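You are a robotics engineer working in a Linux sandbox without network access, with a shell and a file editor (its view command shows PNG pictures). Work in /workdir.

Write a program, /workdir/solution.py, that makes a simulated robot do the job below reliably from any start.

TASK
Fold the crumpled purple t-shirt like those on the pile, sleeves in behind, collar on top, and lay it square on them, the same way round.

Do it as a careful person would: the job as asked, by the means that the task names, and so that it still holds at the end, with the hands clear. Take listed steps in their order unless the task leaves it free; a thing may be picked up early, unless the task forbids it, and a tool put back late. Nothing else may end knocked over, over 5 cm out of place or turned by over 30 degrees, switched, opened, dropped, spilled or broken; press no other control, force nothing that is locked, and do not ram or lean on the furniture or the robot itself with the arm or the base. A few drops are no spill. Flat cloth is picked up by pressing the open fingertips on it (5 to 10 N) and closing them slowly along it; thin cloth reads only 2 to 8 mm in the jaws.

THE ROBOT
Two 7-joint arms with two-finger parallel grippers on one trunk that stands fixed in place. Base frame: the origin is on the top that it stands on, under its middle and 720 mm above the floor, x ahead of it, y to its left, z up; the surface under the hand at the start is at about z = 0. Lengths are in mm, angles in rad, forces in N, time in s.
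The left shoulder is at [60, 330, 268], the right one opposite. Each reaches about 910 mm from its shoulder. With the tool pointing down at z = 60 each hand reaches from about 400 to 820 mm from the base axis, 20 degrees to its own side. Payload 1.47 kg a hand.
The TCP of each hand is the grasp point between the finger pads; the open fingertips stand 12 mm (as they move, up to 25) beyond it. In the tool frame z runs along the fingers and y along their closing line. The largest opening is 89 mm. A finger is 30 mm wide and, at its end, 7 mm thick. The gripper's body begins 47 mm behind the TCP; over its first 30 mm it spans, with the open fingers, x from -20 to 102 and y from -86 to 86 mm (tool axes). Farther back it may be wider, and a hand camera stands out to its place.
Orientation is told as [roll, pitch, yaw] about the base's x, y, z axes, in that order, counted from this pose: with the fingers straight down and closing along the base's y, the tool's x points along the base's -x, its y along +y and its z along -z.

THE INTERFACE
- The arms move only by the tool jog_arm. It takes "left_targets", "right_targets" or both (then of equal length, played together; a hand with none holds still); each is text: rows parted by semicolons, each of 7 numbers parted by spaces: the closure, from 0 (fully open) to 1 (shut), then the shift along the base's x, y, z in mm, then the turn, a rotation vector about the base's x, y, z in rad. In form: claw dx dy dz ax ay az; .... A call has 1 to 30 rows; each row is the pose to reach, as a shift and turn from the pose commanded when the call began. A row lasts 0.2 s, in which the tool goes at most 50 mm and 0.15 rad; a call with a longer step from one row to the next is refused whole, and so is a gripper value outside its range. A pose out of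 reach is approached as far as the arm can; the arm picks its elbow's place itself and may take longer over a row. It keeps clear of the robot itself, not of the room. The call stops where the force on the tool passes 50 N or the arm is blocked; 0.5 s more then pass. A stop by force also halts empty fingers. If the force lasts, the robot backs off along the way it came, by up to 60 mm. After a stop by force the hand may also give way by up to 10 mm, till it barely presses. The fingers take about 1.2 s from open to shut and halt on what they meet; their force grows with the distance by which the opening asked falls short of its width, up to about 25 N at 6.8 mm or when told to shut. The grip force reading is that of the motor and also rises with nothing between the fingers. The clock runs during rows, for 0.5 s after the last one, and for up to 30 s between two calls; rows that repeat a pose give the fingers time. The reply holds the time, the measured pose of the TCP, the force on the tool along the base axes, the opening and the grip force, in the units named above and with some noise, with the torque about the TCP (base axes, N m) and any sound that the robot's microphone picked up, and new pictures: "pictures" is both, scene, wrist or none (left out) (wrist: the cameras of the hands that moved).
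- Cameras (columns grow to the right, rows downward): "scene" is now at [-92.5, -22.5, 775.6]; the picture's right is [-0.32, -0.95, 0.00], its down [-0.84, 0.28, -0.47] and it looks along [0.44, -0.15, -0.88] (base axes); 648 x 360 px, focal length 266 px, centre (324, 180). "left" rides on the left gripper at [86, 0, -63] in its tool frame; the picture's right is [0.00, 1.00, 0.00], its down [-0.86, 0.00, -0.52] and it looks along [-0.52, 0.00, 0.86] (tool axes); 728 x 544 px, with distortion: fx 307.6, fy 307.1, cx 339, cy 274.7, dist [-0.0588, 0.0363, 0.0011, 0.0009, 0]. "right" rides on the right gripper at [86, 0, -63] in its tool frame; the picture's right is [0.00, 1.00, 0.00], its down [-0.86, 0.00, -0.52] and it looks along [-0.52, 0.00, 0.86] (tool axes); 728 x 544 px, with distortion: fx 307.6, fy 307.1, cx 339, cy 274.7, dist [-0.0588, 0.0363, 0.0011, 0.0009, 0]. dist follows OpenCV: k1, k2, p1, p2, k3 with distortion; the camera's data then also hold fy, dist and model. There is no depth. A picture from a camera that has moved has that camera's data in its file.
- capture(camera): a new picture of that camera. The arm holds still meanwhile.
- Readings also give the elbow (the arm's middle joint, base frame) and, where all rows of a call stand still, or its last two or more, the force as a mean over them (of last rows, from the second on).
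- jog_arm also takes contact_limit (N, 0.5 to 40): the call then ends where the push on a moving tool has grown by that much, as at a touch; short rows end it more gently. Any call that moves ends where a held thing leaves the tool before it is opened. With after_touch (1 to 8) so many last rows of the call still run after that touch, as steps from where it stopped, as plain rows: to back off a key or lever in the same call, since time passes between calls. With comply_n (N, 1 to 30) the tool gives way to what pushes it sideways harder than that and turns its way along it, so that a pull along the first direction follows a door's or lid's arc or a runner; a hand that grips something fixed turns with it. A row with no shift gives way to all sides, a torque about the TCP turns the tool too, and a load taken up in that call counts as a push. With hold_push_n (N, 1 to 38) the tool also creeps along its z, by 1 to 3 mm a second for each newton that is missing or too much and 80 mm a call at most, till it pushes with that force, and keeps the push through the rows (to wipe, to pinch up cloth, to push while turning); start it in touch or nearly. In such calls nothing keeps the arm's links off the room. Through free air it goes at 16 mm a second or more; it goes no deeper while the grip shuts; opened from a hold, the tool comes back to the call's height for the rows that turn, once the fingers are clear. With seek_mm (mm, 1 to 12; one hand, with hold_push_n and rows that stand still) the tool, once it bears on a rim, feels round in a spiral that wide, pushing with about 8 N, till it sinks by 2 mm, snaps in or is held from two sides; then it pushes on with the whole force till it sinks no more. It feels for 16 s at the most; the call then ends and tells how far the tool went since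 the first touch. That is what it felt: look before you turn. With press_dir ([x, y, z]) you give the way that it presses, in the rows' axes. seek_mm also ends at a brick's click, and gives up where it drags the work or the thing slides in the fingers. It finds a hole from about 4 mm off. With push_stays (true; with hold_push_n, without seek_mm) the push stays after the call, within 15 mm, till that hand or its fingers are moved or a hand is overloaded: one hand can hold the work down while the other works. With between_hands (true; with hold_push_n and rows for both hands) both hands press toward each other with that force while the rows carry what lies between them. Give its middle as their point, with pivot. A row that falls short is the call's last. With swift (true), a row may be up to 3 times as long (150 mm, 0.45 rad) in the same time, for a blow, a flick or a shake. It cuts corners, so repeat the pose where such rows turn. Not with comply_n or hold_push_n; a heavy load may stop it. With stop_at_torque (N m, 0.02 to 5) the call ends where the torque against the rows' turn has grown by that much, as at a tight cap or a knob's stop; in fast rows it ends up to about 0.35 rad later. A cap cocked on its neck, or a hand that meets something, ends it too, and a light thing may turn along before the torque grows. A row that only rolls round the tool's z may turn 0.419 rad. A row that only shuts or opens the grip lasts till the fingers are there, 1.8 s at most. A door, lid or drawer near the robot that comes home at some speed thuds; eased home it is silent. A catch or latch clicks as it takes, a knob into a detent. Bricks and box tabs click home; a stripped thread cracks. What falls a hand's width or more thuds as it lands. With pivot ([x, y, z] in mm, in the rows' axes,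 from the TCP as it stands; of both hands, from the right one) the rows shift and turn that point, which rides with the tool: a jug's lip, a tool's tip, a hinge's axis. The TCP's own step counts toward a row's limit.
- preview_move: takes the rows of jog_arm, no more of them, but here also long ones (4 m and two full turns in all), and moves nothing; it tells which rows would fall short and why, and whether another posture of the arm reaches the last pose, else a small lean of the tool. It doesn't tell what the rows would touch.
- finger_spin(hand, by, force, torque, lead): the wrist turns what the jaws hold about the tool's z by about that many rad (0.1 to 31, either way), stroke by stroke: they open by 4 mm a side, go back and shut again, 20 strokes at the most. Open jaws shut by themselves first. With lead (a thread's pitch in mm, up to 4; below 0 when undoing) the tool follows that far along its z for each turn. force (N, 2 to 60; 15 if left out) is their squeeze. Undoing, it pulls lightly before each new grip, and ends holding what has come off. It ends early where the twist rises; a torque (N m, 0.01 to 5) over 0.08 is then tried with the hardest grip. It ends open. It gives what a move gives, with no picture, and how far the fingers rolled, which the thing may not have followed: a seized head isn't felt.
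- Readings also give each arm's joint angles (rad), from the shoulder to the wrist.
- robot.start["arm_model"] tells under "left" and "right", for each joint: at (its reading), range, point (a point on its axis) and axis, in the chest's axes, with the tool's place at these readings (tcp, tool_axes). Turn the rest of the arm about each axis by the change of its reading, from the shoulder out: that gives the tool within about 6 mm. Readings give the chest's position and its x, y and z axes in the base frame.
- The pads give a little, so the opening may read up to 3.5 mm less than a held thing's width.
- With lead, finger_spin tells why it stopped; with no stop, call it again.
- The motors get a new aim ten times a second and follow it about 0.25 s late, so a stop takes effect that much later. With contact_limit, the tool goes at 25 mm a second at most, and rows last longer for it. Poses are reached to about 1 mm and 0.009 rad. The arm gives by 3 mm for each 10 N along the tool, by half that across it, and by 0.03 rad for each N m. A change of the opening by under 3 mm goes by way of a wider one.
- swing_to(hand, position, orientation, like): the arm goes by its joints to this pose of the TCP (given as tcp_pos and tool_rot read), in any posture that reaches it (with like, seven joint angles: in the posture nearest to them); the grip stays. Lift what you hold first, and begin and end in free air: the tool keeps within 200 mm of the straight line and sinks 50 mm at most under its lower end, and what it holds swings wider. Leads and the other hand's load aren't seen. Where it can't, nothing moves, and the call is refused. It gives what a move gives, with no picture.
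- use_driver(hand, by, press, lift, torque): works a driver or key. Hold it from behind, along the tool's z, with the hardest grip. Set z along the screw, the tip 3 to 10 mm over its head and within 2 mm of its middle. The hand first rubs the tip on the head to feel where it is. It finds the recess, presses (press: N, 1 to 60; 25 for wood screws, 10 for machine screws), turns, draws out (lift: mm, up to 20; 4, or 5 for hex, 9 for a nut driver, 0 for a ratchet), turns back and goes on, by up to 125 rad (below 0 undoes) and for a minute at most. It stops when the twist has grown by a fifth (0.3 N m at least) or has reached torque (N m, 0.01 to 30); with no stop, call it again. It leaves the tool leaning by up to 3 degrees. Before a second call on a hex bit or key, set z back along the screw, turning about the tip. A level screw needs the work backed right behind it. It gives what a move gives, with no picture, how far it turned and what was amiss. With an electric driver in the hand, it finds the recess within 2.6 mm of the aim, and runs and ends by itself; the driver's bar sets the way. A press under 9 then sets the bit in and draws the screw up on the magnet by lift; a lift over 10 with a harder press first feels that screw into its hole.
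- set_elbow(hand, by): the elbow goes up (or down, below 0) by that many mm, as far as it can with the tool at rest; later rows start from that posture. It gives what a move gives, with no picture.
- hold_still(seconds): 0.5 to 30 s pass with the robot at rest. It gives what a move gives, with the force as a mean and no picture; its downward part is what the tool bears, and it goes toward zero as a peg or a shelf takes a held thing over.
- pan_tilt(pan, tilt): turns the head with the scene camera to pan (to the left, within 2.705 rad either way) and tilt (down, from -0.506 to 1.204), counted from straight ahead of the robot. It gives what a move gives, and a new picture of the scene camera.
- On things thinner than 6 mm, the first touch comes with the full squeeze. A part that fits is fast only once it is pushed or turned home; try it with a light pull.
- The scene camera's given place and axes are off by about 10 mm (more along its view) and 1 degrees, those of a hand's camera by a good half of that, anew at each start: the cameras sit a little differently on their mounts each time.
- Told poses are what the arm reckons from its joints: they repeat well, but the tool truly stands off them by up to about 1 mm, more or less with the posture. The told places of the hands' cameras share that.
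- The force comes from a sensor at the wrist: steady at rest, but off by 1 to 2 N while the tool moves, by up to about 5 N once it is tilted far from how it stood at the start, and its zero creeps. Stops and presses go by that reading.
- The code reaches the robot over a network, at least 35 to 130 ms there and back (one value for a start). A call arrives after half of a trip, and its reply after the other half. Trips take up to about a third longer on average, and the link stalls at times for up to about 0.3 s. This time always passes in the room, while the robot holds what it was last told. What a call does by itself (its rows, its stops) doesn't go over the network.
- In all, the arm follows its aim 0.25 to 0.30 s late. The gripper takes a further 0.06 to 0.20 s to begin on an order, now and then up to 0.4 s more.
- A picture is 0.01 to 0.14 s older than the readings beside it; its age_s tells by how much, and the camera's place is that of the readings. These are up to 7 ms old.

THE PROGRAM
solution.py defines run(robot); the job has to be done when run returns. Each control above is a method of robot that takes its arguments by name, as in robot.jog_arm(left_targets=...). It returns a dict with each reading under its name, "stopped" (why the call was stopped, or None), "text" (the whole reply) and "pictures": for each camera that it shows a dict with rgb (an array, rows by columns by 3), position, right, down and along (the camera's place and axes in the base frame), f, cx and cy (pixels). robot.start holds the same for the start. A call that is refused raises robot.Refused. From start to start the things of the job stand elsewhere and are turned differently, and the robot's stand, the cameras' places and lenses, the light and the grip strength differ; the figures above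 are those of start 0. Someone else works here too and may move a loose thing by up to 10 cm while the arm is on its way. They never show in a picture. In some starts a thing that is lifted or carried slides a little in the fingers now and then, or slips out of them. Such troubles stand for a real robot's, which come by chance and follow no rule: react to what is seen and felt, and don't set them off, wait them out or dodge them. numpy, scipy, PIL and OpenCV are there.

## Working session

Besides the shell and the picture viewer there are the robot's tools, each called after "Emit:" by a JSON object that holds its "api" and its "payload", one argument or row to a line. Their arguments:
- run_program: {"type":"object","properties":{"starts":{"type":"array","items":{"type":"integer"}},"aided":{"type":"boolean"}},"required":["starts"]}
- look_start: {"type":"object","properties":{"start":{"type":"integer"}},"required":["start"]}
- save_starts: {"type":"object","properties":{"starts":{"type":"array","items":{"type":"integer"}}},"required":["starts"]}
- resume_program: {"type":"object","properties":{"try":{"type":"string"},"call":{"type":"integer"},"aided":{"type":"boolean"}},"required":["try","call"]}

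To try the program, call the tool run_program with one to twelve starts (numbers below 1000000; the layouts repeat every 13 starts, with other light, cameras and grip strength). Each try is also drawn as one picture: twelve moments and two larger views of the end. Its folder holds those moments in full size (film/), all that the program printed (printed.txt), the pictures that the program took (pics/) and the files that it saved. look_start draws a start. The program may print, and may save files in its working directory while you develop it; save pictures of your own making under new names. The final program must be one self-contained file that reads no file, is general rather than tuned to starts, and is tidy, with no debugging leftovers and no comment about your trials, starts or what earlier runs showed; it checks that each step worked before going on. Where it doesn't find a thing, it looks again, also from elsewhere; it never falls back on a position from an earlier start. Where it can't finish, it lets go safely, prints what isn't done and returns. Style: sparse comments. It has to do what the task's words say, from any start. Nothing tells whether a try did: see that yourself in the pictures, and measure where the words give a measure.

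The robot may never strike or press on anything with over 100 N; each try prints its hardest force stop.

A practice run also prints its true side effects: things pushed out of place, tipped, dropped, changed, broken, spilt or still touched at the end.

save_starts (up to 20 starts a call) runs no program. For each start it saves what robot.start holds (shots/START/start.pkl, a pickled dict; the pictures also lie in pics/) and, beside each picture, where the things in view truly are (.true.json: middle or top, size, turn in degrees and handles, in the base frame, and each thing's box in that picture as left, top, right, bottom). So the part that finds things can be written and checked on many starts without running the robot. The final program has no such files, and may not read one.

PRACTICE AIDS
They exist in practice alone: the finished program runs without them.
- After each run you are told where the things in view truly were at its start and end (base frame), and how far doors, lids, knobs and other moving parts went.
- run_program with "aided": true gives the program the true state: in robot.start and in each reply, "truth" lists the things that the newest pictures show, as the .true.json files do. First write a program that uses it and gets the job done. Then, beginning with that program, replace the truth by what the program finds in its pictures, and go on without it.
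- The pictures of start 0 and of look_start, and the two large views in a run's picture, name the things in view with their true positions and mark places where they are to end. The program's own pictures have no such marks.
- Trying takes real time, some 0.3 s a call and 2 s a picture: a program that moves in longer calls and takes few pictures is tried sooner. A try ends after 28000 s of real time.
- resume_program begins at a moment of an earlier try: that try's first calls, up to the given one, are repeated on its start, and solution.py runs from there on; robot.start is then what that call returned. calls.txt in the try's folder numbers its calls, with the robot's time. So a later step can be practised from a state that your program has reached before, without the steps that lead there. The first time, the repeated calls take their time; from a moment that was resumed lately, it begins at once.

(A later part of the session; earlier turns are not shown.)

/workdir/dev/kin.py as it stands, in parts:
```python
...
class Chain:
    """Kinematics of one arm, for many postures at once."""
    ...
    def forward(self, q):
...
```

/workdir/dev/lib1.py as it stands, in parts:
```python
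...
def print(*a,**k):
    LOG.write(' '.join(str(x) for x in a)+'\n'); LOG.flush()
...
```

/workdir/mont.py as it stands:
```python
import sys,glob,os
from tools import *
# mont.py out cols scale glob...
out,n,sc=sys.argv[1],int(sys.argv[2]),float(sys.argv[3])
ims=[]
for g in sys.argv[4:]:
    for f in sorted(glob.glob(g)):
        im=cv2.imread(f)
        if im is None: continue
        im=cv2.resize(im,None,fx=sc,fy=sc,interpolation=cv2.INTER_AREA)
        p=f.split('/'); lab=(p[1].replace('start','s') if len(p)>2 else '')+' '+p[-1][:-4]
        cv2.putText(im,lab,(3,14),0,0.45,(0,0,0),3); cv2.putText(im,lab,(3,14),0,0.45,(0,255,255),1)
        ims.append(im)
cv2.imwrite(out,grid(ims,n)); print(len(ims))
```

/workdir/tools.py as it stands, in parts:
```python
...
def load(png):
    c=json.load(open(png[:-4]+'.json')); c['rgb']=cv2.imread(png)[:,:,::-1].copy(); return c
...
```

View /workdir/v/a.png

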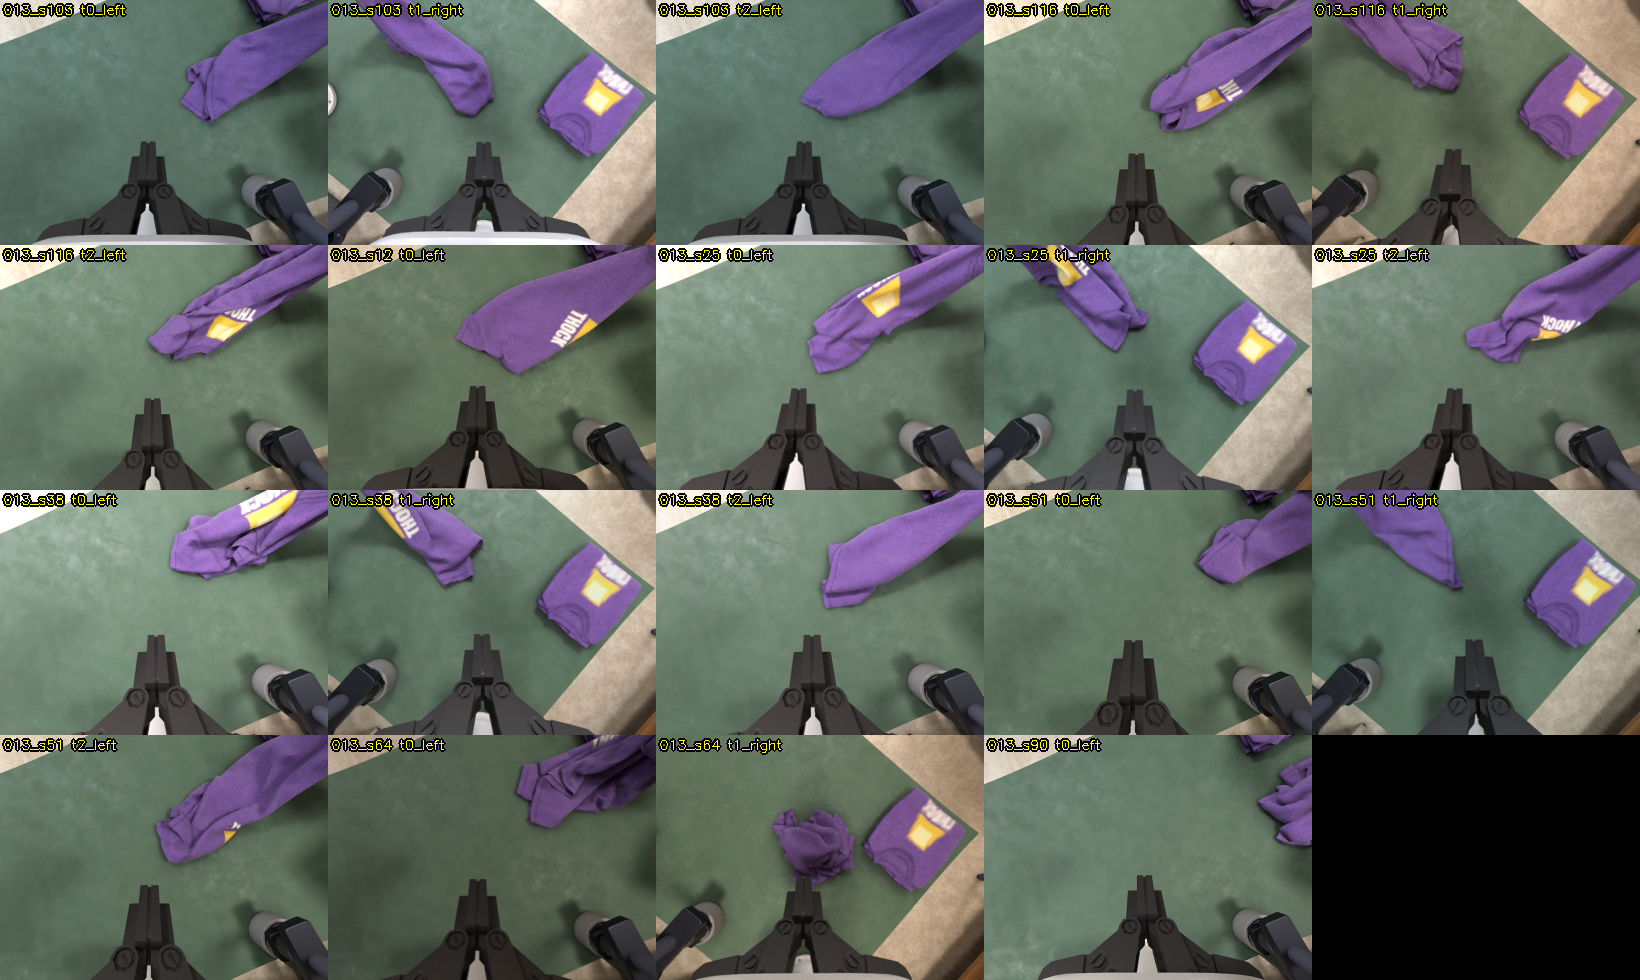

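View /workdir/v/b.png

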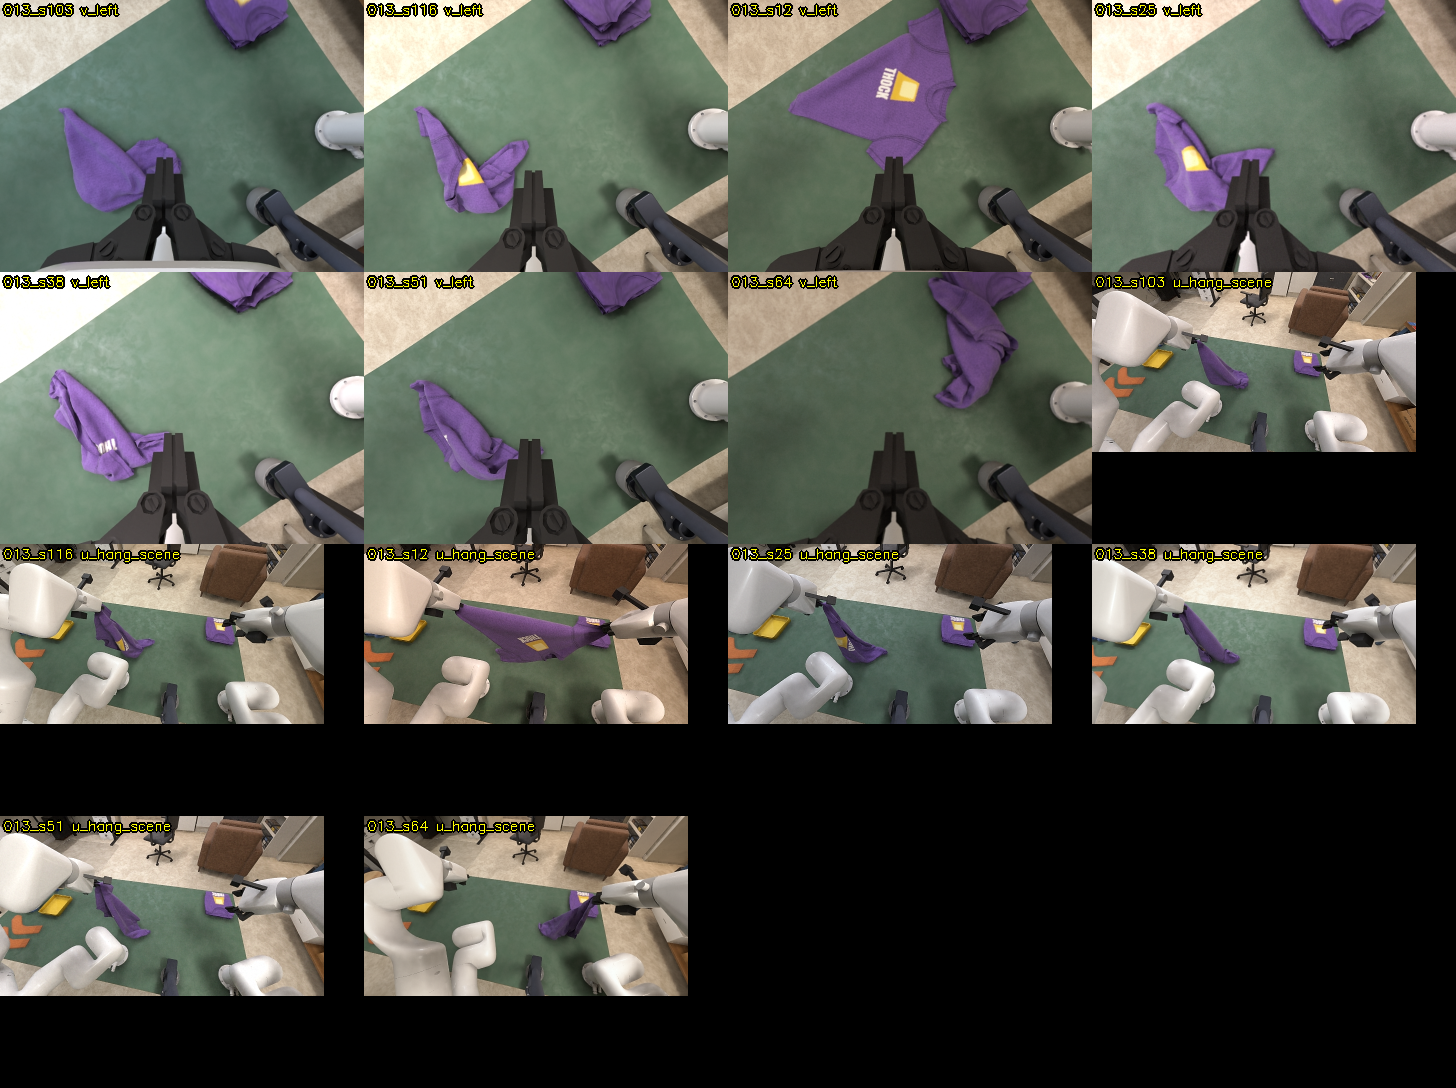

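```bash
cd /workdir && for s in 25 38 51 103 116 12; do echo == $s; grep -B1 'truth' runs/013_start$s/log.txt | grep -v '^--' | cut -c1-200 | sed 's/F\[[^]]*\]//g; s/jog_arm real [0-9]*//' ; done
```

```text
== 25
#5  t=17.6 L [329.9, 379.9, 329.8] g88.8  R [192.0, -300.1, 299.7] g0.0  
   truth {'own_corners': [[307.0, -238.0, 1.0], [285.0, -251.0, 2.0], [200.0, -247.0, 1.0], [362.0, -344.0, 1.0]], 'neck': [227.0, -339.0, 2.0], 'lies_open': 0.21, 'top_z': 70.0, 'corners': [[322.0, -
#12  t=35.1 L [329.7, 510.2, 299.9] g88.8  R [366.1, 237.6, 600.8] g4.1  
   truth {'own_corners': [[362.0, 248.0, 248.0], [366.0, 259.0, 85.0], [300.0, 328.0, 114.0], [383.0, 261.0, 596.0]], 'neck': [368.0, 238.0, 351.0], 'lies_open': 0.11, 'top_z': 602.0, 'corners': [[361
#15  t=45.6 L [281.1, 226.7, 300.0] g0.0  R [364.5, -244.4, 219.1] g3.7  
   truth {'own_corners': [[366.0, -47.0, 2.0], [375.0, 135.0, 2.0], [291.0, 170.0, 2.0], [384.0, -242.0, 198.0]], 'neck': [348.0, -72.0, 2.0], 'lies_open': 0.3, 'top_z': 219.0, 'corners': [[384.0, 176
#23  t=64.1 L [366.3, -119.6, 603.6] g4.1  R [323.2, -387.9, 353.8] g62.5  
   truth {'own_corners': [[444.0, -180.0, 128.0], [394.0, -88.0, 302.0], [377.0, -146.0, 585.0], [318.0, -165.0, 145.0]], 'neck': [296.0, -92.0, 383.0], 'lies_open': 0.11, 'top_z': 625.0, 'corners': [
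#26  t=73.9 L [363.8, 358.3, 219.4] g4.1  R [295.4, -130.8, 300.6] g0.0  
   truth {'own_corners': [[469.0, -20.0, 2.0], [389.0, 204.0, 4.0], [382.0, 359.0, 180.0], [331.0, -17.0, 1.0]], 'neck': [364.0, 247.0, 2.0], 'lies_open': 0.29, 'top_z': 219.0, 'corners': [[370.0, 367
#33  t=94.7 L [323.7, 505.9, 354.3] g62.2  R [369.0, 238.4, 604.0] g4.1  
   truth {'own_corners': [[400.0, 274.0, 597.0], [405.0, 273.0, 333.0], [361.0, 308.0, 122.0], [447.0, 249.0, 298.0]], 'neck': [326.0, 224.0, 192.0], 'lies_open': 0.1, 'top_z': 628.0, 'corners': [[332
#38  t=106.8 L [280.7, 226.3, 299.6] g0.0  R [363.9, -244.0, 219.6] g4.1  
   truth {'own_corners': [[397.0, -241.0, 183.0], [384.0, -62.0, 18.0], [376.0, 166.0, 6.0], [402.0, -128.0, 1.0]], 'neck': [320.0, 6.0, 1.0], 'lies_open': 0.27, 'top_z': 225.0, 'corners': [[406.0, 15
#63  t=156.0 L [308.8, 160.9, 380.6] g0.0  R [299.7, -330.0, 330.1] g44.0  
   truth {'own_corners': [[287.0, 130.0, 2.0], [297.0, 392.0, 10.0], [600.0, 376.0, 21.0], [273.0, 321.0, 1.0]], 'neck': [432.0, 441.0, 5.0], 'lies_open': 0.38, 'top_z': 56.0, 'corners': [[385.0, 472.
== 38
#5  t=17.8 L [330.1, 380.1, 329.4] g88.7  R [192.7, -300.1, 299.7] g0.0  
   truth {'own_corners': [[307.0, -238.0, 1.0], [285.0, -251.0, 2.0], [200.0, -247.0, 1.0], [362.0, -344.0, 1.0]], 'neck': [227.0, -339.0, 2.0], 'lies_open': 0.21, 'top_z': 70.0, 'corners': [[322.0, -
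#10  t=34.0 L [329.3, 510.0, 301.0] g88.7  R [367.3, 238.4, 601.2] g2.3  
   truth {'own_corners': [[367.0, 316.0, 285.0], [362.0, 148.0, 124.0], [398.0, 236.0, 118.0], [439.0, 258.0, 532.0]], 'neck': [383.0, 311.0, 327.0], 'lies_open': 0.11, 'top_z': 598.0, 'corners': [[36
#13  t=44.9 L [280.2, 226.2, 299.1] g0.0  R [364.0, -244.5, 219.7] g2.3  
   truth {'own_corners': [[342.0, -37.0, 31.0], [366.0, 27.0, 2.0], [402.0, 102.0, 1.0], [436.0, -267.0, 142.0]], 'neck': [371.0, -67.0, 40.0], 'lies_open': 0.27, 'top_z': 216.0, 'corners': [[408.0, 1
#20  t=63.0 L [366.1, -119.6, 604.2] g4.3  R [322.6, -388.4, 353.9] g61.6  
   truth {'own_corners': [[432.0, -64.0, 112.0], [412.0, -70.0, 286.0], [367.0, -146.0, 586.0], [388.0, -154.0, 131.0]], 'neck': [349.0, -156.0, 355.0], 'lies_open': 0.11, 'top_z': 619.0, 'corners': [
#23  t=74.0 L [363.7, 358.7, 219.1] g4.0  R [296.5, -131.0, 299.8] g0.0  
   truth {'own_corners': [[411.0, 83.0, 2.0], [419.0, 265.0, 9.0], [368.0, 354.0, 185.0], [393.0, -4.0, 1.0]], 'neck': [393.0, 231.0, 20.0], 'lies_open': 0.26, 'top_z': 226.0, 'corners': [[352.0, 359.
#30  t=91.9 L [324.3, 506.2, 354.2] g61.9  R [368.7, 237.7, 604.6] g2.9  
   truth {'own_corners': [[452.0, 274.0, 249.0], [330.0, 242.0, 80.0], [420.0, 224.0, 116.0], [383.0, 261.0, 600.0]], 'neck': [391.0, 302.0, 352.0], 'lies_open': 0.11, 'top_z': 614.0, 'corners': [[393
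#34  t=102.3 L [280.0, 227.2, 299.9] g0.0  R [363.9, -243.6, 219.4] g2.9  
   truth {'own_corners': [[426.0, 13.0, 9.0], [317.0, 164.0, 2.0], [389.0, 66.0, 2.0], [382.0, -240.0, 200.0]], 'neck': [387.0, -59.0, 29.0], 'lies_open': 0.26, 'top_z': 216.0, 'corners': [[310.0, 168
#57  t=152.3 L [308.3, 160.8, 379.7] g0.0  R [299.0, -330.5, 328.2] g44.8  
   truth {'own_corners': [[533.0, 435.0, 2.0], [586.0, 409.0, 19.0], [243.0, 357.0, 7.0], [270.0, 192.0, 12.0]], 'neck': [407.0, 347.0, 3.0], 'lies_open': 0.32, 'top_z': 56.0, 'corners': [[530.0, 455.
== 51
#5  t=17.9 L [329.7, 379.8, 329.7] g88.9  R [192.2, -300.4, 300.3] g0.0  
   truth {'own_corners': [[307.0, -238.0, 1.0], [285.0, -251.0, 2.0], [200.0, -247.0, 1.0], [362.0, -344.0, 1.0]], 'neck': [227.0, -339.0, 2.0], 'lies_open': 0.21, 'top_z': 70.0, 'corners': [[322.0, -
#11  t=34.9 L [329.9, 510.3, 300.6] g88.9  R [366.8, 236.8, 602.1] g4.5  
   truth {'own_corners': [[396.0, 289.0, 546.0], [358.0, 326.0, 488.0], [356.0, 308.0, 232.0], [369.0, 294.0, 251.0]], 'neck': [384.0, 211.0, 200.0], 'lies_open': 0.1, 'top_z': 605.0, 'corners': [[365
#14  t=45.5 L [280.4, 226.8, 299.3] g0.0  R [364.7, -244.2, 218.8] g4.5  
   truth {'own_corners': [[394.0, -253.0, 142.0], [412.0, -215.0, 75.0], [362.0, -9.0, 4.0], [391.0, -57.0, 12.0]], 'neck': [356.0, -53.0, 2.0], 'lies_open': 0.19, 'top_z': 219.0, 'corners': [[371.0, 
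#21  t=67.1 L [365.7, -119.7, 604.4] g5.2  R [323.4, -387.8, 354.0] g61.9  
   truth {'own_corners': [[359.0, -210.0, 148.0], [449.0, -130.0, 331.0], [382.0, -123.0, 586.0], [417.0, -137.0, 317.0]], 'neck': [395.0, -130.0, 605.0], 'lies_open': 0.09, 'top_z': 633.0, 'corners':
#25  t=77.2 L [364.0, 358.6, 218.9] g5.2  R [295.6, -131.6, 298.7] g0.0  
   truth {'own_corners': [[374.0, -50.0, 2.0], [451.0, 214.0, 1.0], [367.0, 378.0, 203.0], [439.0, 216.0, 1.0]], 'neck': [403.0, 365.0, 172.0], 'lies_open': 0.28, 'top_z': 222.0, 'corners': [[365.0, 3
#32  t=94.4 L [324.0, 505.7, 354.1] g61.9  R [366.4, 239.1, 604.4] g3.8  
   truth {'own_corners': [[382.0, 256.0, 592.0], [366.0, 218.0, 365.0], [383.0, 277.0, 98.0], [347.0, 229.0, 262.0]], 'neck': [399.0, 292.0, 153.0], 'lies_open': 0.08, 'top_z': 630.0, 'corners': [[422
#37  t=107.3 L [279.2, 226.8, 299.4] g0.0  R [366.3, -245.6, 219.1] g3.8  
   truth {'own_corners': [[381.0, -250.0, 197.0], [397.0, -155.0, 2.0], [390.0, 160.0, 5.0], [344.0, -56.0, 1.0]], 'neck': [399.0, 114.0, 10.0], 'lies_open': 0.32, 'top_z': 218.0, 'corners': [[400.0, 
#62  t=156.2 L [308.0, 162.3, 379.9] g0.0  R [299.6, -329.4, 330.6] g44.4  
   truth {'own_corners': [[226.0, 179.0, 3.0], [307.0, 351.0, 10.0], [591.0, 390.0, 6.0], [280.0, 334.0, 1.0]], 'neck': [417.0, 438.0, 2.0], 'lies_open': 0.29, 'top_z': 80.0, 'corners': [[470.0, 452.0
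== 103
#5  t=17.9 L [330.5, 379.7, 329.6] g88.8  R [192.9, -299.8, 299.7] g0.0  
   truth {'own_corners': [[307.0, -238.0, 1.0], [285.0, -251.0, 2.0], [200.0, -247.0, 1.0], [362.0, -344.0, 1.0]], 'neck': [227.0, -339.0, 2.0], 'lies_open': 0.21, 'top_z': 70.0, 'corners': [[322.0, -
#11  t=36.7 L [330.0, 510.3, 300.9] g88.8  R [367.3, 237.8, 601.0] g4.0  
   truth {'own_corners': [[413.0, 247.0, 318.0], [314.0, 276.0, 142.0], [398.0, 193.0, 142.0], [402.0, 277.0, 589.0]], 'neck': [368.0, 302.0, 332.0], 'lies_open': 0.11, 'top_z': 613.0, 'corners': [[38
#14  t=47.5 L [280.4, 226.3, 299.6] g0.0  R [363.5, -243.9, 219.6] g3.6  
   truth {'own_corners': [[394.0, -78.0, 20.0], [330.0, 98.0, 2.0], [398.0, 49.0, 3.0], [403.0, -240.0, 178.0]], 'neck': [339.0, -64.0, 30.0], 'lies_open': 0.25, 'top_z': 215.0, 'corners': [[339.0, 10
#21  t=65.9 L [365.5, -120.1, 604.6] g3.2  R [323.4, -388.3, 354.0] g62.0  
   truth {'own_corners': [[332.0, -179.0, 310.0], [377.0, -144.0, 606.0], [373.0, -145.0, 348.0], [433.0, -54.0, 98.0]], 'neck': [365.0, -214.0, 153.0], 'lies_open': 0.11, 'top_z': 621.0, 'corners': [
#24  t=75.2 L [364.1, 358.7, 218.7] g3.2  R [295.3, -131.2, 299.4] g0.0  
   truth {'own_corners': [[345.0, 197.0, 2.0], [383.0, 353.0, 200.0], [385.0, 174.0, 25.0], [386.0, 66.0, 1.0]], 'neck': [412.0, -38.0, 2.0], 'lies_open': 0.26, 'top_z': 214.0, 'corners': [[377.0, 356
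#31  t=100.9 L [323.7, 505.4, 354.2] g62.0  R [368.7, 236.9, 604.1] g3.6  
   truth {'own_corners': [[367.0, 235.0, 165.0], [347.0, 324.0, 126.0], [438.0, 228.0, 307.0], [400.0, 208.0, 435.0]], 'neck': [384.0, 267.0, 578.0], 'lies_open': 0.1, 'top_z': 622.0, 'corners': [[456
#36  t=113.4 L [280.8, 226.3, 299.9] g0.0  R [363.8, -243.4, 219.1] g3.6  
   truth {'own_corners': [[361.0, 58.0, 6.0], [382.0, 186.0, 2.0], [417.0, -122.0, 1.0], [365.0, -256.0, 13.0]], 'neck': [389.0, -230.0, 164.0], 'lies_open': 0.33, 'top_z': 218.0, 'corners': [[386.0, 
#62  t=166.4 L [310.3, 161.0, 381.2] g0.0  R [299.4, -329.1, 330.6] g44.0  
   truth {'own_corners': [[351.0, 432.0, 2.0], [597.0, 356.0, 3.0], [304.0, 417.0, 1.0], [261.0, 141.0, 8.0]], 'neck': [383.0, 210.0, 9.0], 'lies_open': 0.37, 'top_z': 59.0, 'corners': [[375.0, 452.0,
== 116
#5  t=17.6 L [330.3, 379.8, 330.5] g88.7  R [192.6, -300.2, 300.2] g0.0  
   truth {'own_corners': [[307.0, -238.0, 1.0], [285.0, -251.0, 2.0], [200.0, -247.0, 1.0], [362.0, -344.0, 1.0]], 'neck': [227.0, -339.0, 2.0], 'lies_open': 0.21, 'top_z': 70.0, 'corners': [[322.0, -
#10  t=36.0 L [329.8, 510.0, 299.3] g88.7  R [368.2, 237.9, 601.5] g3.2  
   truth {'own_corners': [[445.0, 230.0, 401.0], [415.0, 270.0, 479.0], [403.0, 276.0, 198.0], [408.0, 165.0, 149.0]], 'neck': [320.0, 263.0, 147.0], 'lies_open': 0.16, 'top_z': 599.0, 'corners': [[32
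#13  t=46.7 L [280.3, 226.7, 299.9] g0.0  R [364.0, -244.5, 219.9] g2.7  
   truth {'own_corners': [[379.0, -249.0, 12.0], [415.0, -213.0, 79.0], [391.0, 78.0, 1.0], [398.0, 28.0, 1.0]], 'neck': [320.0, 112.0, 2.0], 'lies_open': 0.32, 'top_z': 214.0, 'corners': [[349.0, 154
#20  t=69.0 L [366.5, -119.9, 603.5] g4.1  R [322.4, -388.3, 353.9] g62.1  
   truth {'own_corners': [[413.0, -150.0, 106.0], [406.0, -193.0, 227.0], [436.0, -96.0, 577.0], [375.0, -71.0, 212.0]], 'neck': [394.0, -65.0, 487.0], 'lies_open': 0.09, 'top_z': 629.0, 'corners': [[
#23  t=78.7 L [363.4, 358.5, 220.0] g3.6  R [296.1, -131.1, 299.1] g0.0  
   truth {'own_corners': [[419.0, -19.0, 5.0], [407.0, 60.0, 24.0], [422.0, 403.0, 172.0], [392.0, 137.0, 1.0]], 'neck': [388.0, 350.0, 73.0], 'lies_open': 0.32, 'top_z': 236.0, 'corners': [[440.0, 39
#31  t=97.8 L [323.8, 506.2, 353.2] g62.4  R [369.1, 237.9, 604.4] g3.2  
   truth {'own_corners': [[395.0, 217.0, 576.0], [374.0, 273.0, 481.0], [369.0, 355.0, 120.0], [441.0, 266.0, 235.0]], 'neck': [320.0, 263.0, 111.0], 'lies_open': 0.11, 'top_z': 617.0, 'corners': [[37
#35  t=109.2 L [281.1, 225.7, 300.2] g0.0  R [364.4, -244.4, 219.5] g2.7  
   truth {'own_corners': [[389.0, -257.0, 180.0], [377.0, -177.0, 84.0], [387.0, 184.0, 14.0], [438.0, -51.0, 1.0]], 'neck': [312.0, 109.0, 2.0], 'lies_open': 0.28, 'top_z': 228.0, 'corners': [[396.0,
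#58  t=164.1 L [308.5, 161.6, 380.8] g0.0  R [299.8, -330.0, 329.7] g44.4  
   truth {'own_corners': [[347.0, 172.0, 2.0], [308.0, 330.0, 15.0], [615.0, 378.0, 22.0], [321.0, 327.0, 1.0]], 'neck': [360.0, 398.0, 47.0], 'lies_open': 0.29, 'top_z': 64.0, 'corners': [[329.0, 468
== 12
#5  t=17.3 L [330.0, 379.6, 330.1] g88.8  R [192.6, -299.9, 299.6] g0.0  
   truth {'own_corners': [[307.0, -238.0, 1.0], [285.0, -251.0, 2.0], [200.0, -247.0, 1.0], [362.0, -344.0, 1.0]], 'neck': [227.0, -339.0, 2.0], 'lies_open': 0.21, 'top_z': 70.0, 'corners': [[322.0, -
#13  t=40.8 L [329.3, 511.1, 300.1] g88.8  R [367.5, 237.5, 601.6] g2.8  
   truth {'own_corners': [[379.0, 268.0, 214.0], [409.0, 311.0, 51.0], [344.0, 237.0, 73.0], [380.0, 258.0, 585.0]], 'neck': [454.0, 240.0, 315.0], 'lies_open': 0.12, 'top_z': 601.0, 'corners': [[454.
#16  t=51.4 L [280.4, 226.3, 300.1] g0.0  R [363.7, -243.5, 219.0] g2.8  
   truth {'own_corners': [[359.0, 32.0, 8.0], [422.0, 235.0, 2.0], [341.0, 146.0, 1.0], [373.0, -246.0, 192.0]], 'neck': [390.0, -92.0, 4.0], 'lies_open': 0.41, 'top_z': 208.0, 'corners': [[421.0, 237
#34  t=92.3 L [308.9, 162.2, 380.2] g0.0  R [299.6, -330.0, 330.1] g43.9  
   truth {'own_corners': [[424.0, 147.0, 2.0], [603.0, 372.0, 2.0], [253.0, 216.0, 13.0], [590.0, -189.0, 5.0]], 'neck': [342.0, -50.0, 2.0], 'lies_open': 0.74, 'top_z': 28.0, 'corners': [[601.0, 375.
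```

```bash
cd /workdir && cat > /tmp/g.py <<'E'
import pickle,numpy as np,json,glob
exec(open('/workdir/dev/kin.py').read())
np.set_printoptions(precision=2,suppress=True,linewidth=150)
s=pickle.load(open('shots/0/start.pkl','rb'))
for h in('left','right'):
    c=Chain(s['arm_model'][h],np.array(s['chest position']))
    p,r,P,A=c.forward(np.zeros((1,7)))
    print(h,c.low,c.high); print(P[0]); print(A[0]); print(p[0]); print(r[0])
for k in (0,3,7,12):
    seen={}
    for f in glob.glob(f'shots/{k}/pics/*.true.json'):
        j=json.load(open(f)); 
        for t in (j if isinstance(j,list) else j.get('things',[])): seen[t['name']]=(t.get('centre') or t.get('top'),t.get('size'))
    print(k,seen)
E
python /tmp/g.py; python mont.py v/a.png 4 0.62 'shots/[0-9]/pics/*scene.png' 'shots/1[012]/pics/*scene.png'; python mont.py v/b.png 4 0.55 'runs/011_start*/b_half_left.png'
```

```text
13
7Traceback (most recent call last):
  File "/tmp/g.py", line 6, in <module>
    c=Chain(s['arm_model'][h],np.array(s['chest position']))
  File "<string>", line 19, in __init__
NameError: name 'Rot' is not defined
```

View /workdir/v/a.png

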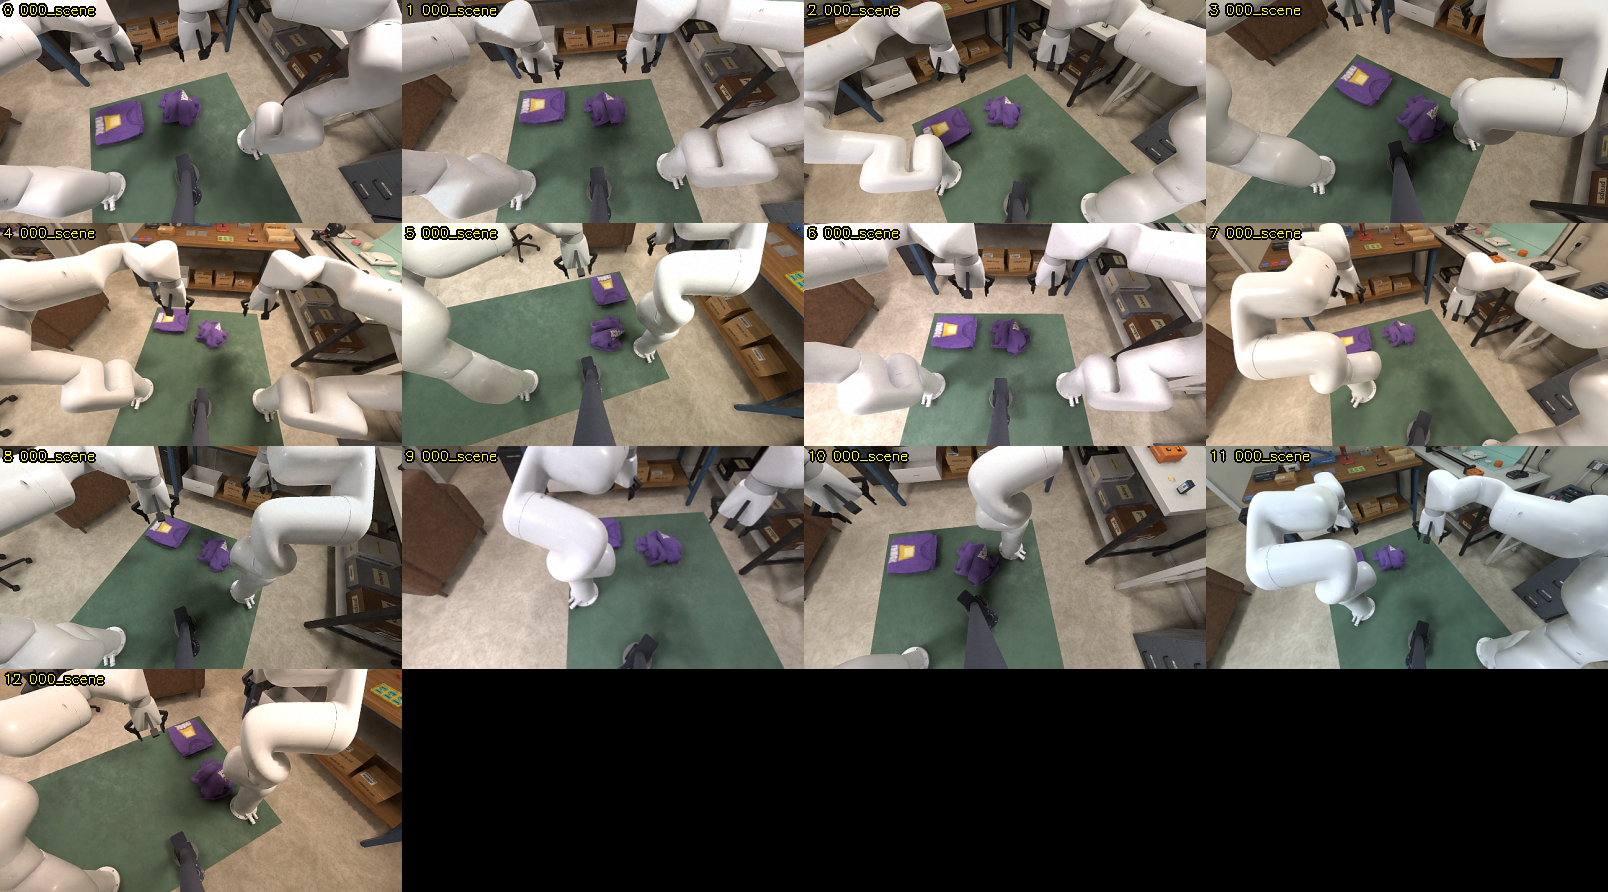

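View /workdir/v/b.png

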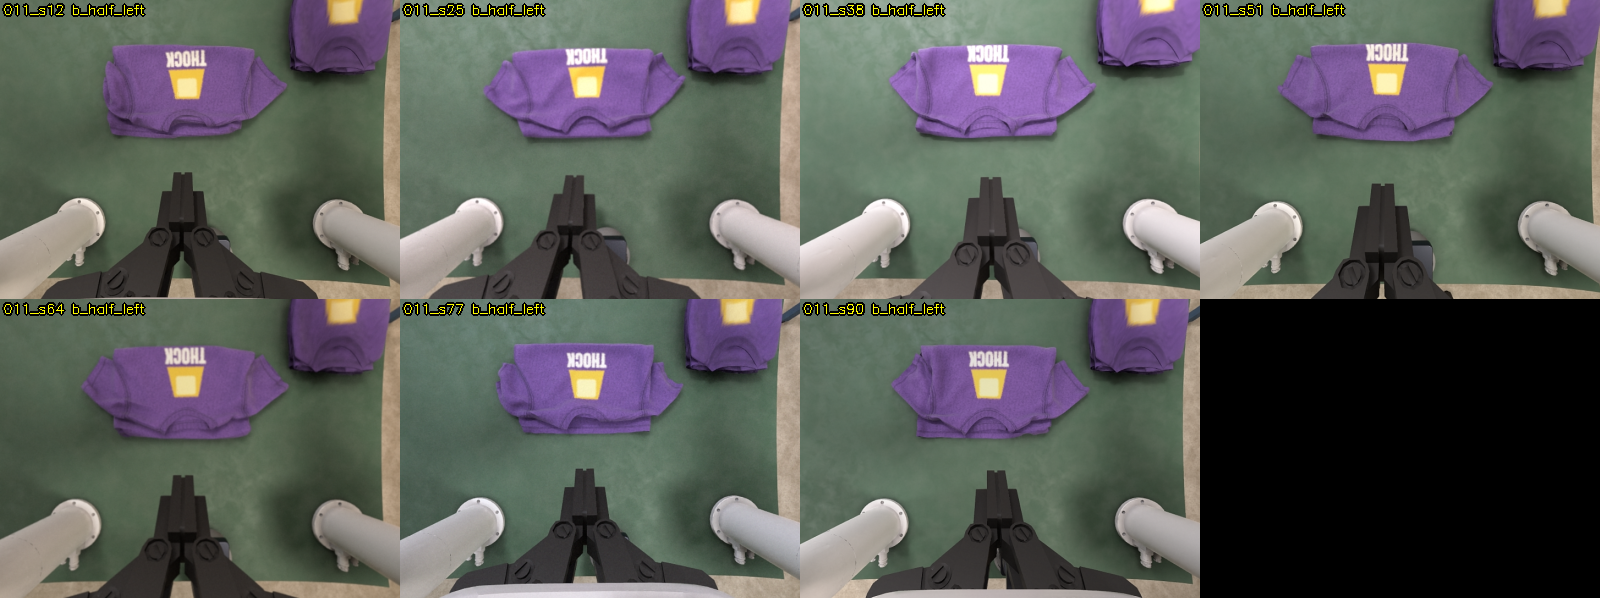

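```bash
cd /workdir && sed -i '1a from scipy.spatial.transform import Rotation as Rot' /tmp/g.py && python /tmp/g.py
```

```text
left [-3.05 -2.02 -3.05 -0.05 -3.05 -1.66 -3.05] [3.05 2.06 3.05 3.16 3.05 3.11 3.05]
[[  59.9   330.    267.9 ]
 [  59.9   330.    267.9 ]
 [  59.92  330.05  560.93]
 [ 112.48  329.98  560.93]
 [  35.06  329.99  903.42]
 [  35.06  329.99  903.42]
 [ -40.87  330.03 1000.4 ]]
[[ 0.  0. -1.]
 [-0.  1.  0.]
 [-0.  0. -1.]
 [ 0.  1. -0.]
 [-0. -0. -1.]
 [ 0.  1.  0.]
 [-0. -0. -1.]]
[ -40.82  330.1  1150.2 ]
[[-1. -0.  0.]
 [ 0. -1.  0.]
 [ 0.  0.  1.]]
right [-3.05 -2.02 -3.05 -0.05 -3.05 -1.66 -3.05] [3.05 2.06 3.05 3.16 3.05 3.11 3.05]
[[  59.9  -330.    267.9 ]
 [  59.9  -330.    267.9 ]
 [  59.93 -329.99  560.93]
 [ 112.45 -330.01  560.95]
 [  35.06 -329.96  903.44]
 [  35.06 -329.96  903.44]
 [ -40.94 -329.99 1000.38]]
[[ 0.  0.  1.]
 [ 0.  1.  0.]
 [ 0.  0.  1.]
 [ 0.  1. -0.]
 [ 0.  0.  1.]
 [ 0.  1. -0.]
 [ 0.  0.  1.]]
[ -40.96 -330.03 1150.18]
[[-1. -0.  0.]
 [ 0. -1.  0.]
 [ 0.  0.  1.]]
0 {'purple t-shirt': ([333.0, -56.0, 24.0], None), 'folded purple t-shirt': ([352.0, 258.0, 10.0], [215.0, 244.0, 21.0])}
3 {'purple t-shirt': ([162.0, -144.0, 24.0], None), 'folded purple t-shirt': ([432.0, 75.0, 10.0], [215.0, 244.0, 21.0])}
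7 {'purple t-shirt': ([484.0, 322.0, 24.0], None), 'folded purple t-shirt': ([278.0, 569.0, 31.0], [215.0, 244.0, 21.0])}
12 {'purple t-shirt': ([249.0, -276.0, 24.0], None), 'folded purple t-shirt': ([558.0, -303.0, 10.0], [215.0, 244.0, 21.0])}
```

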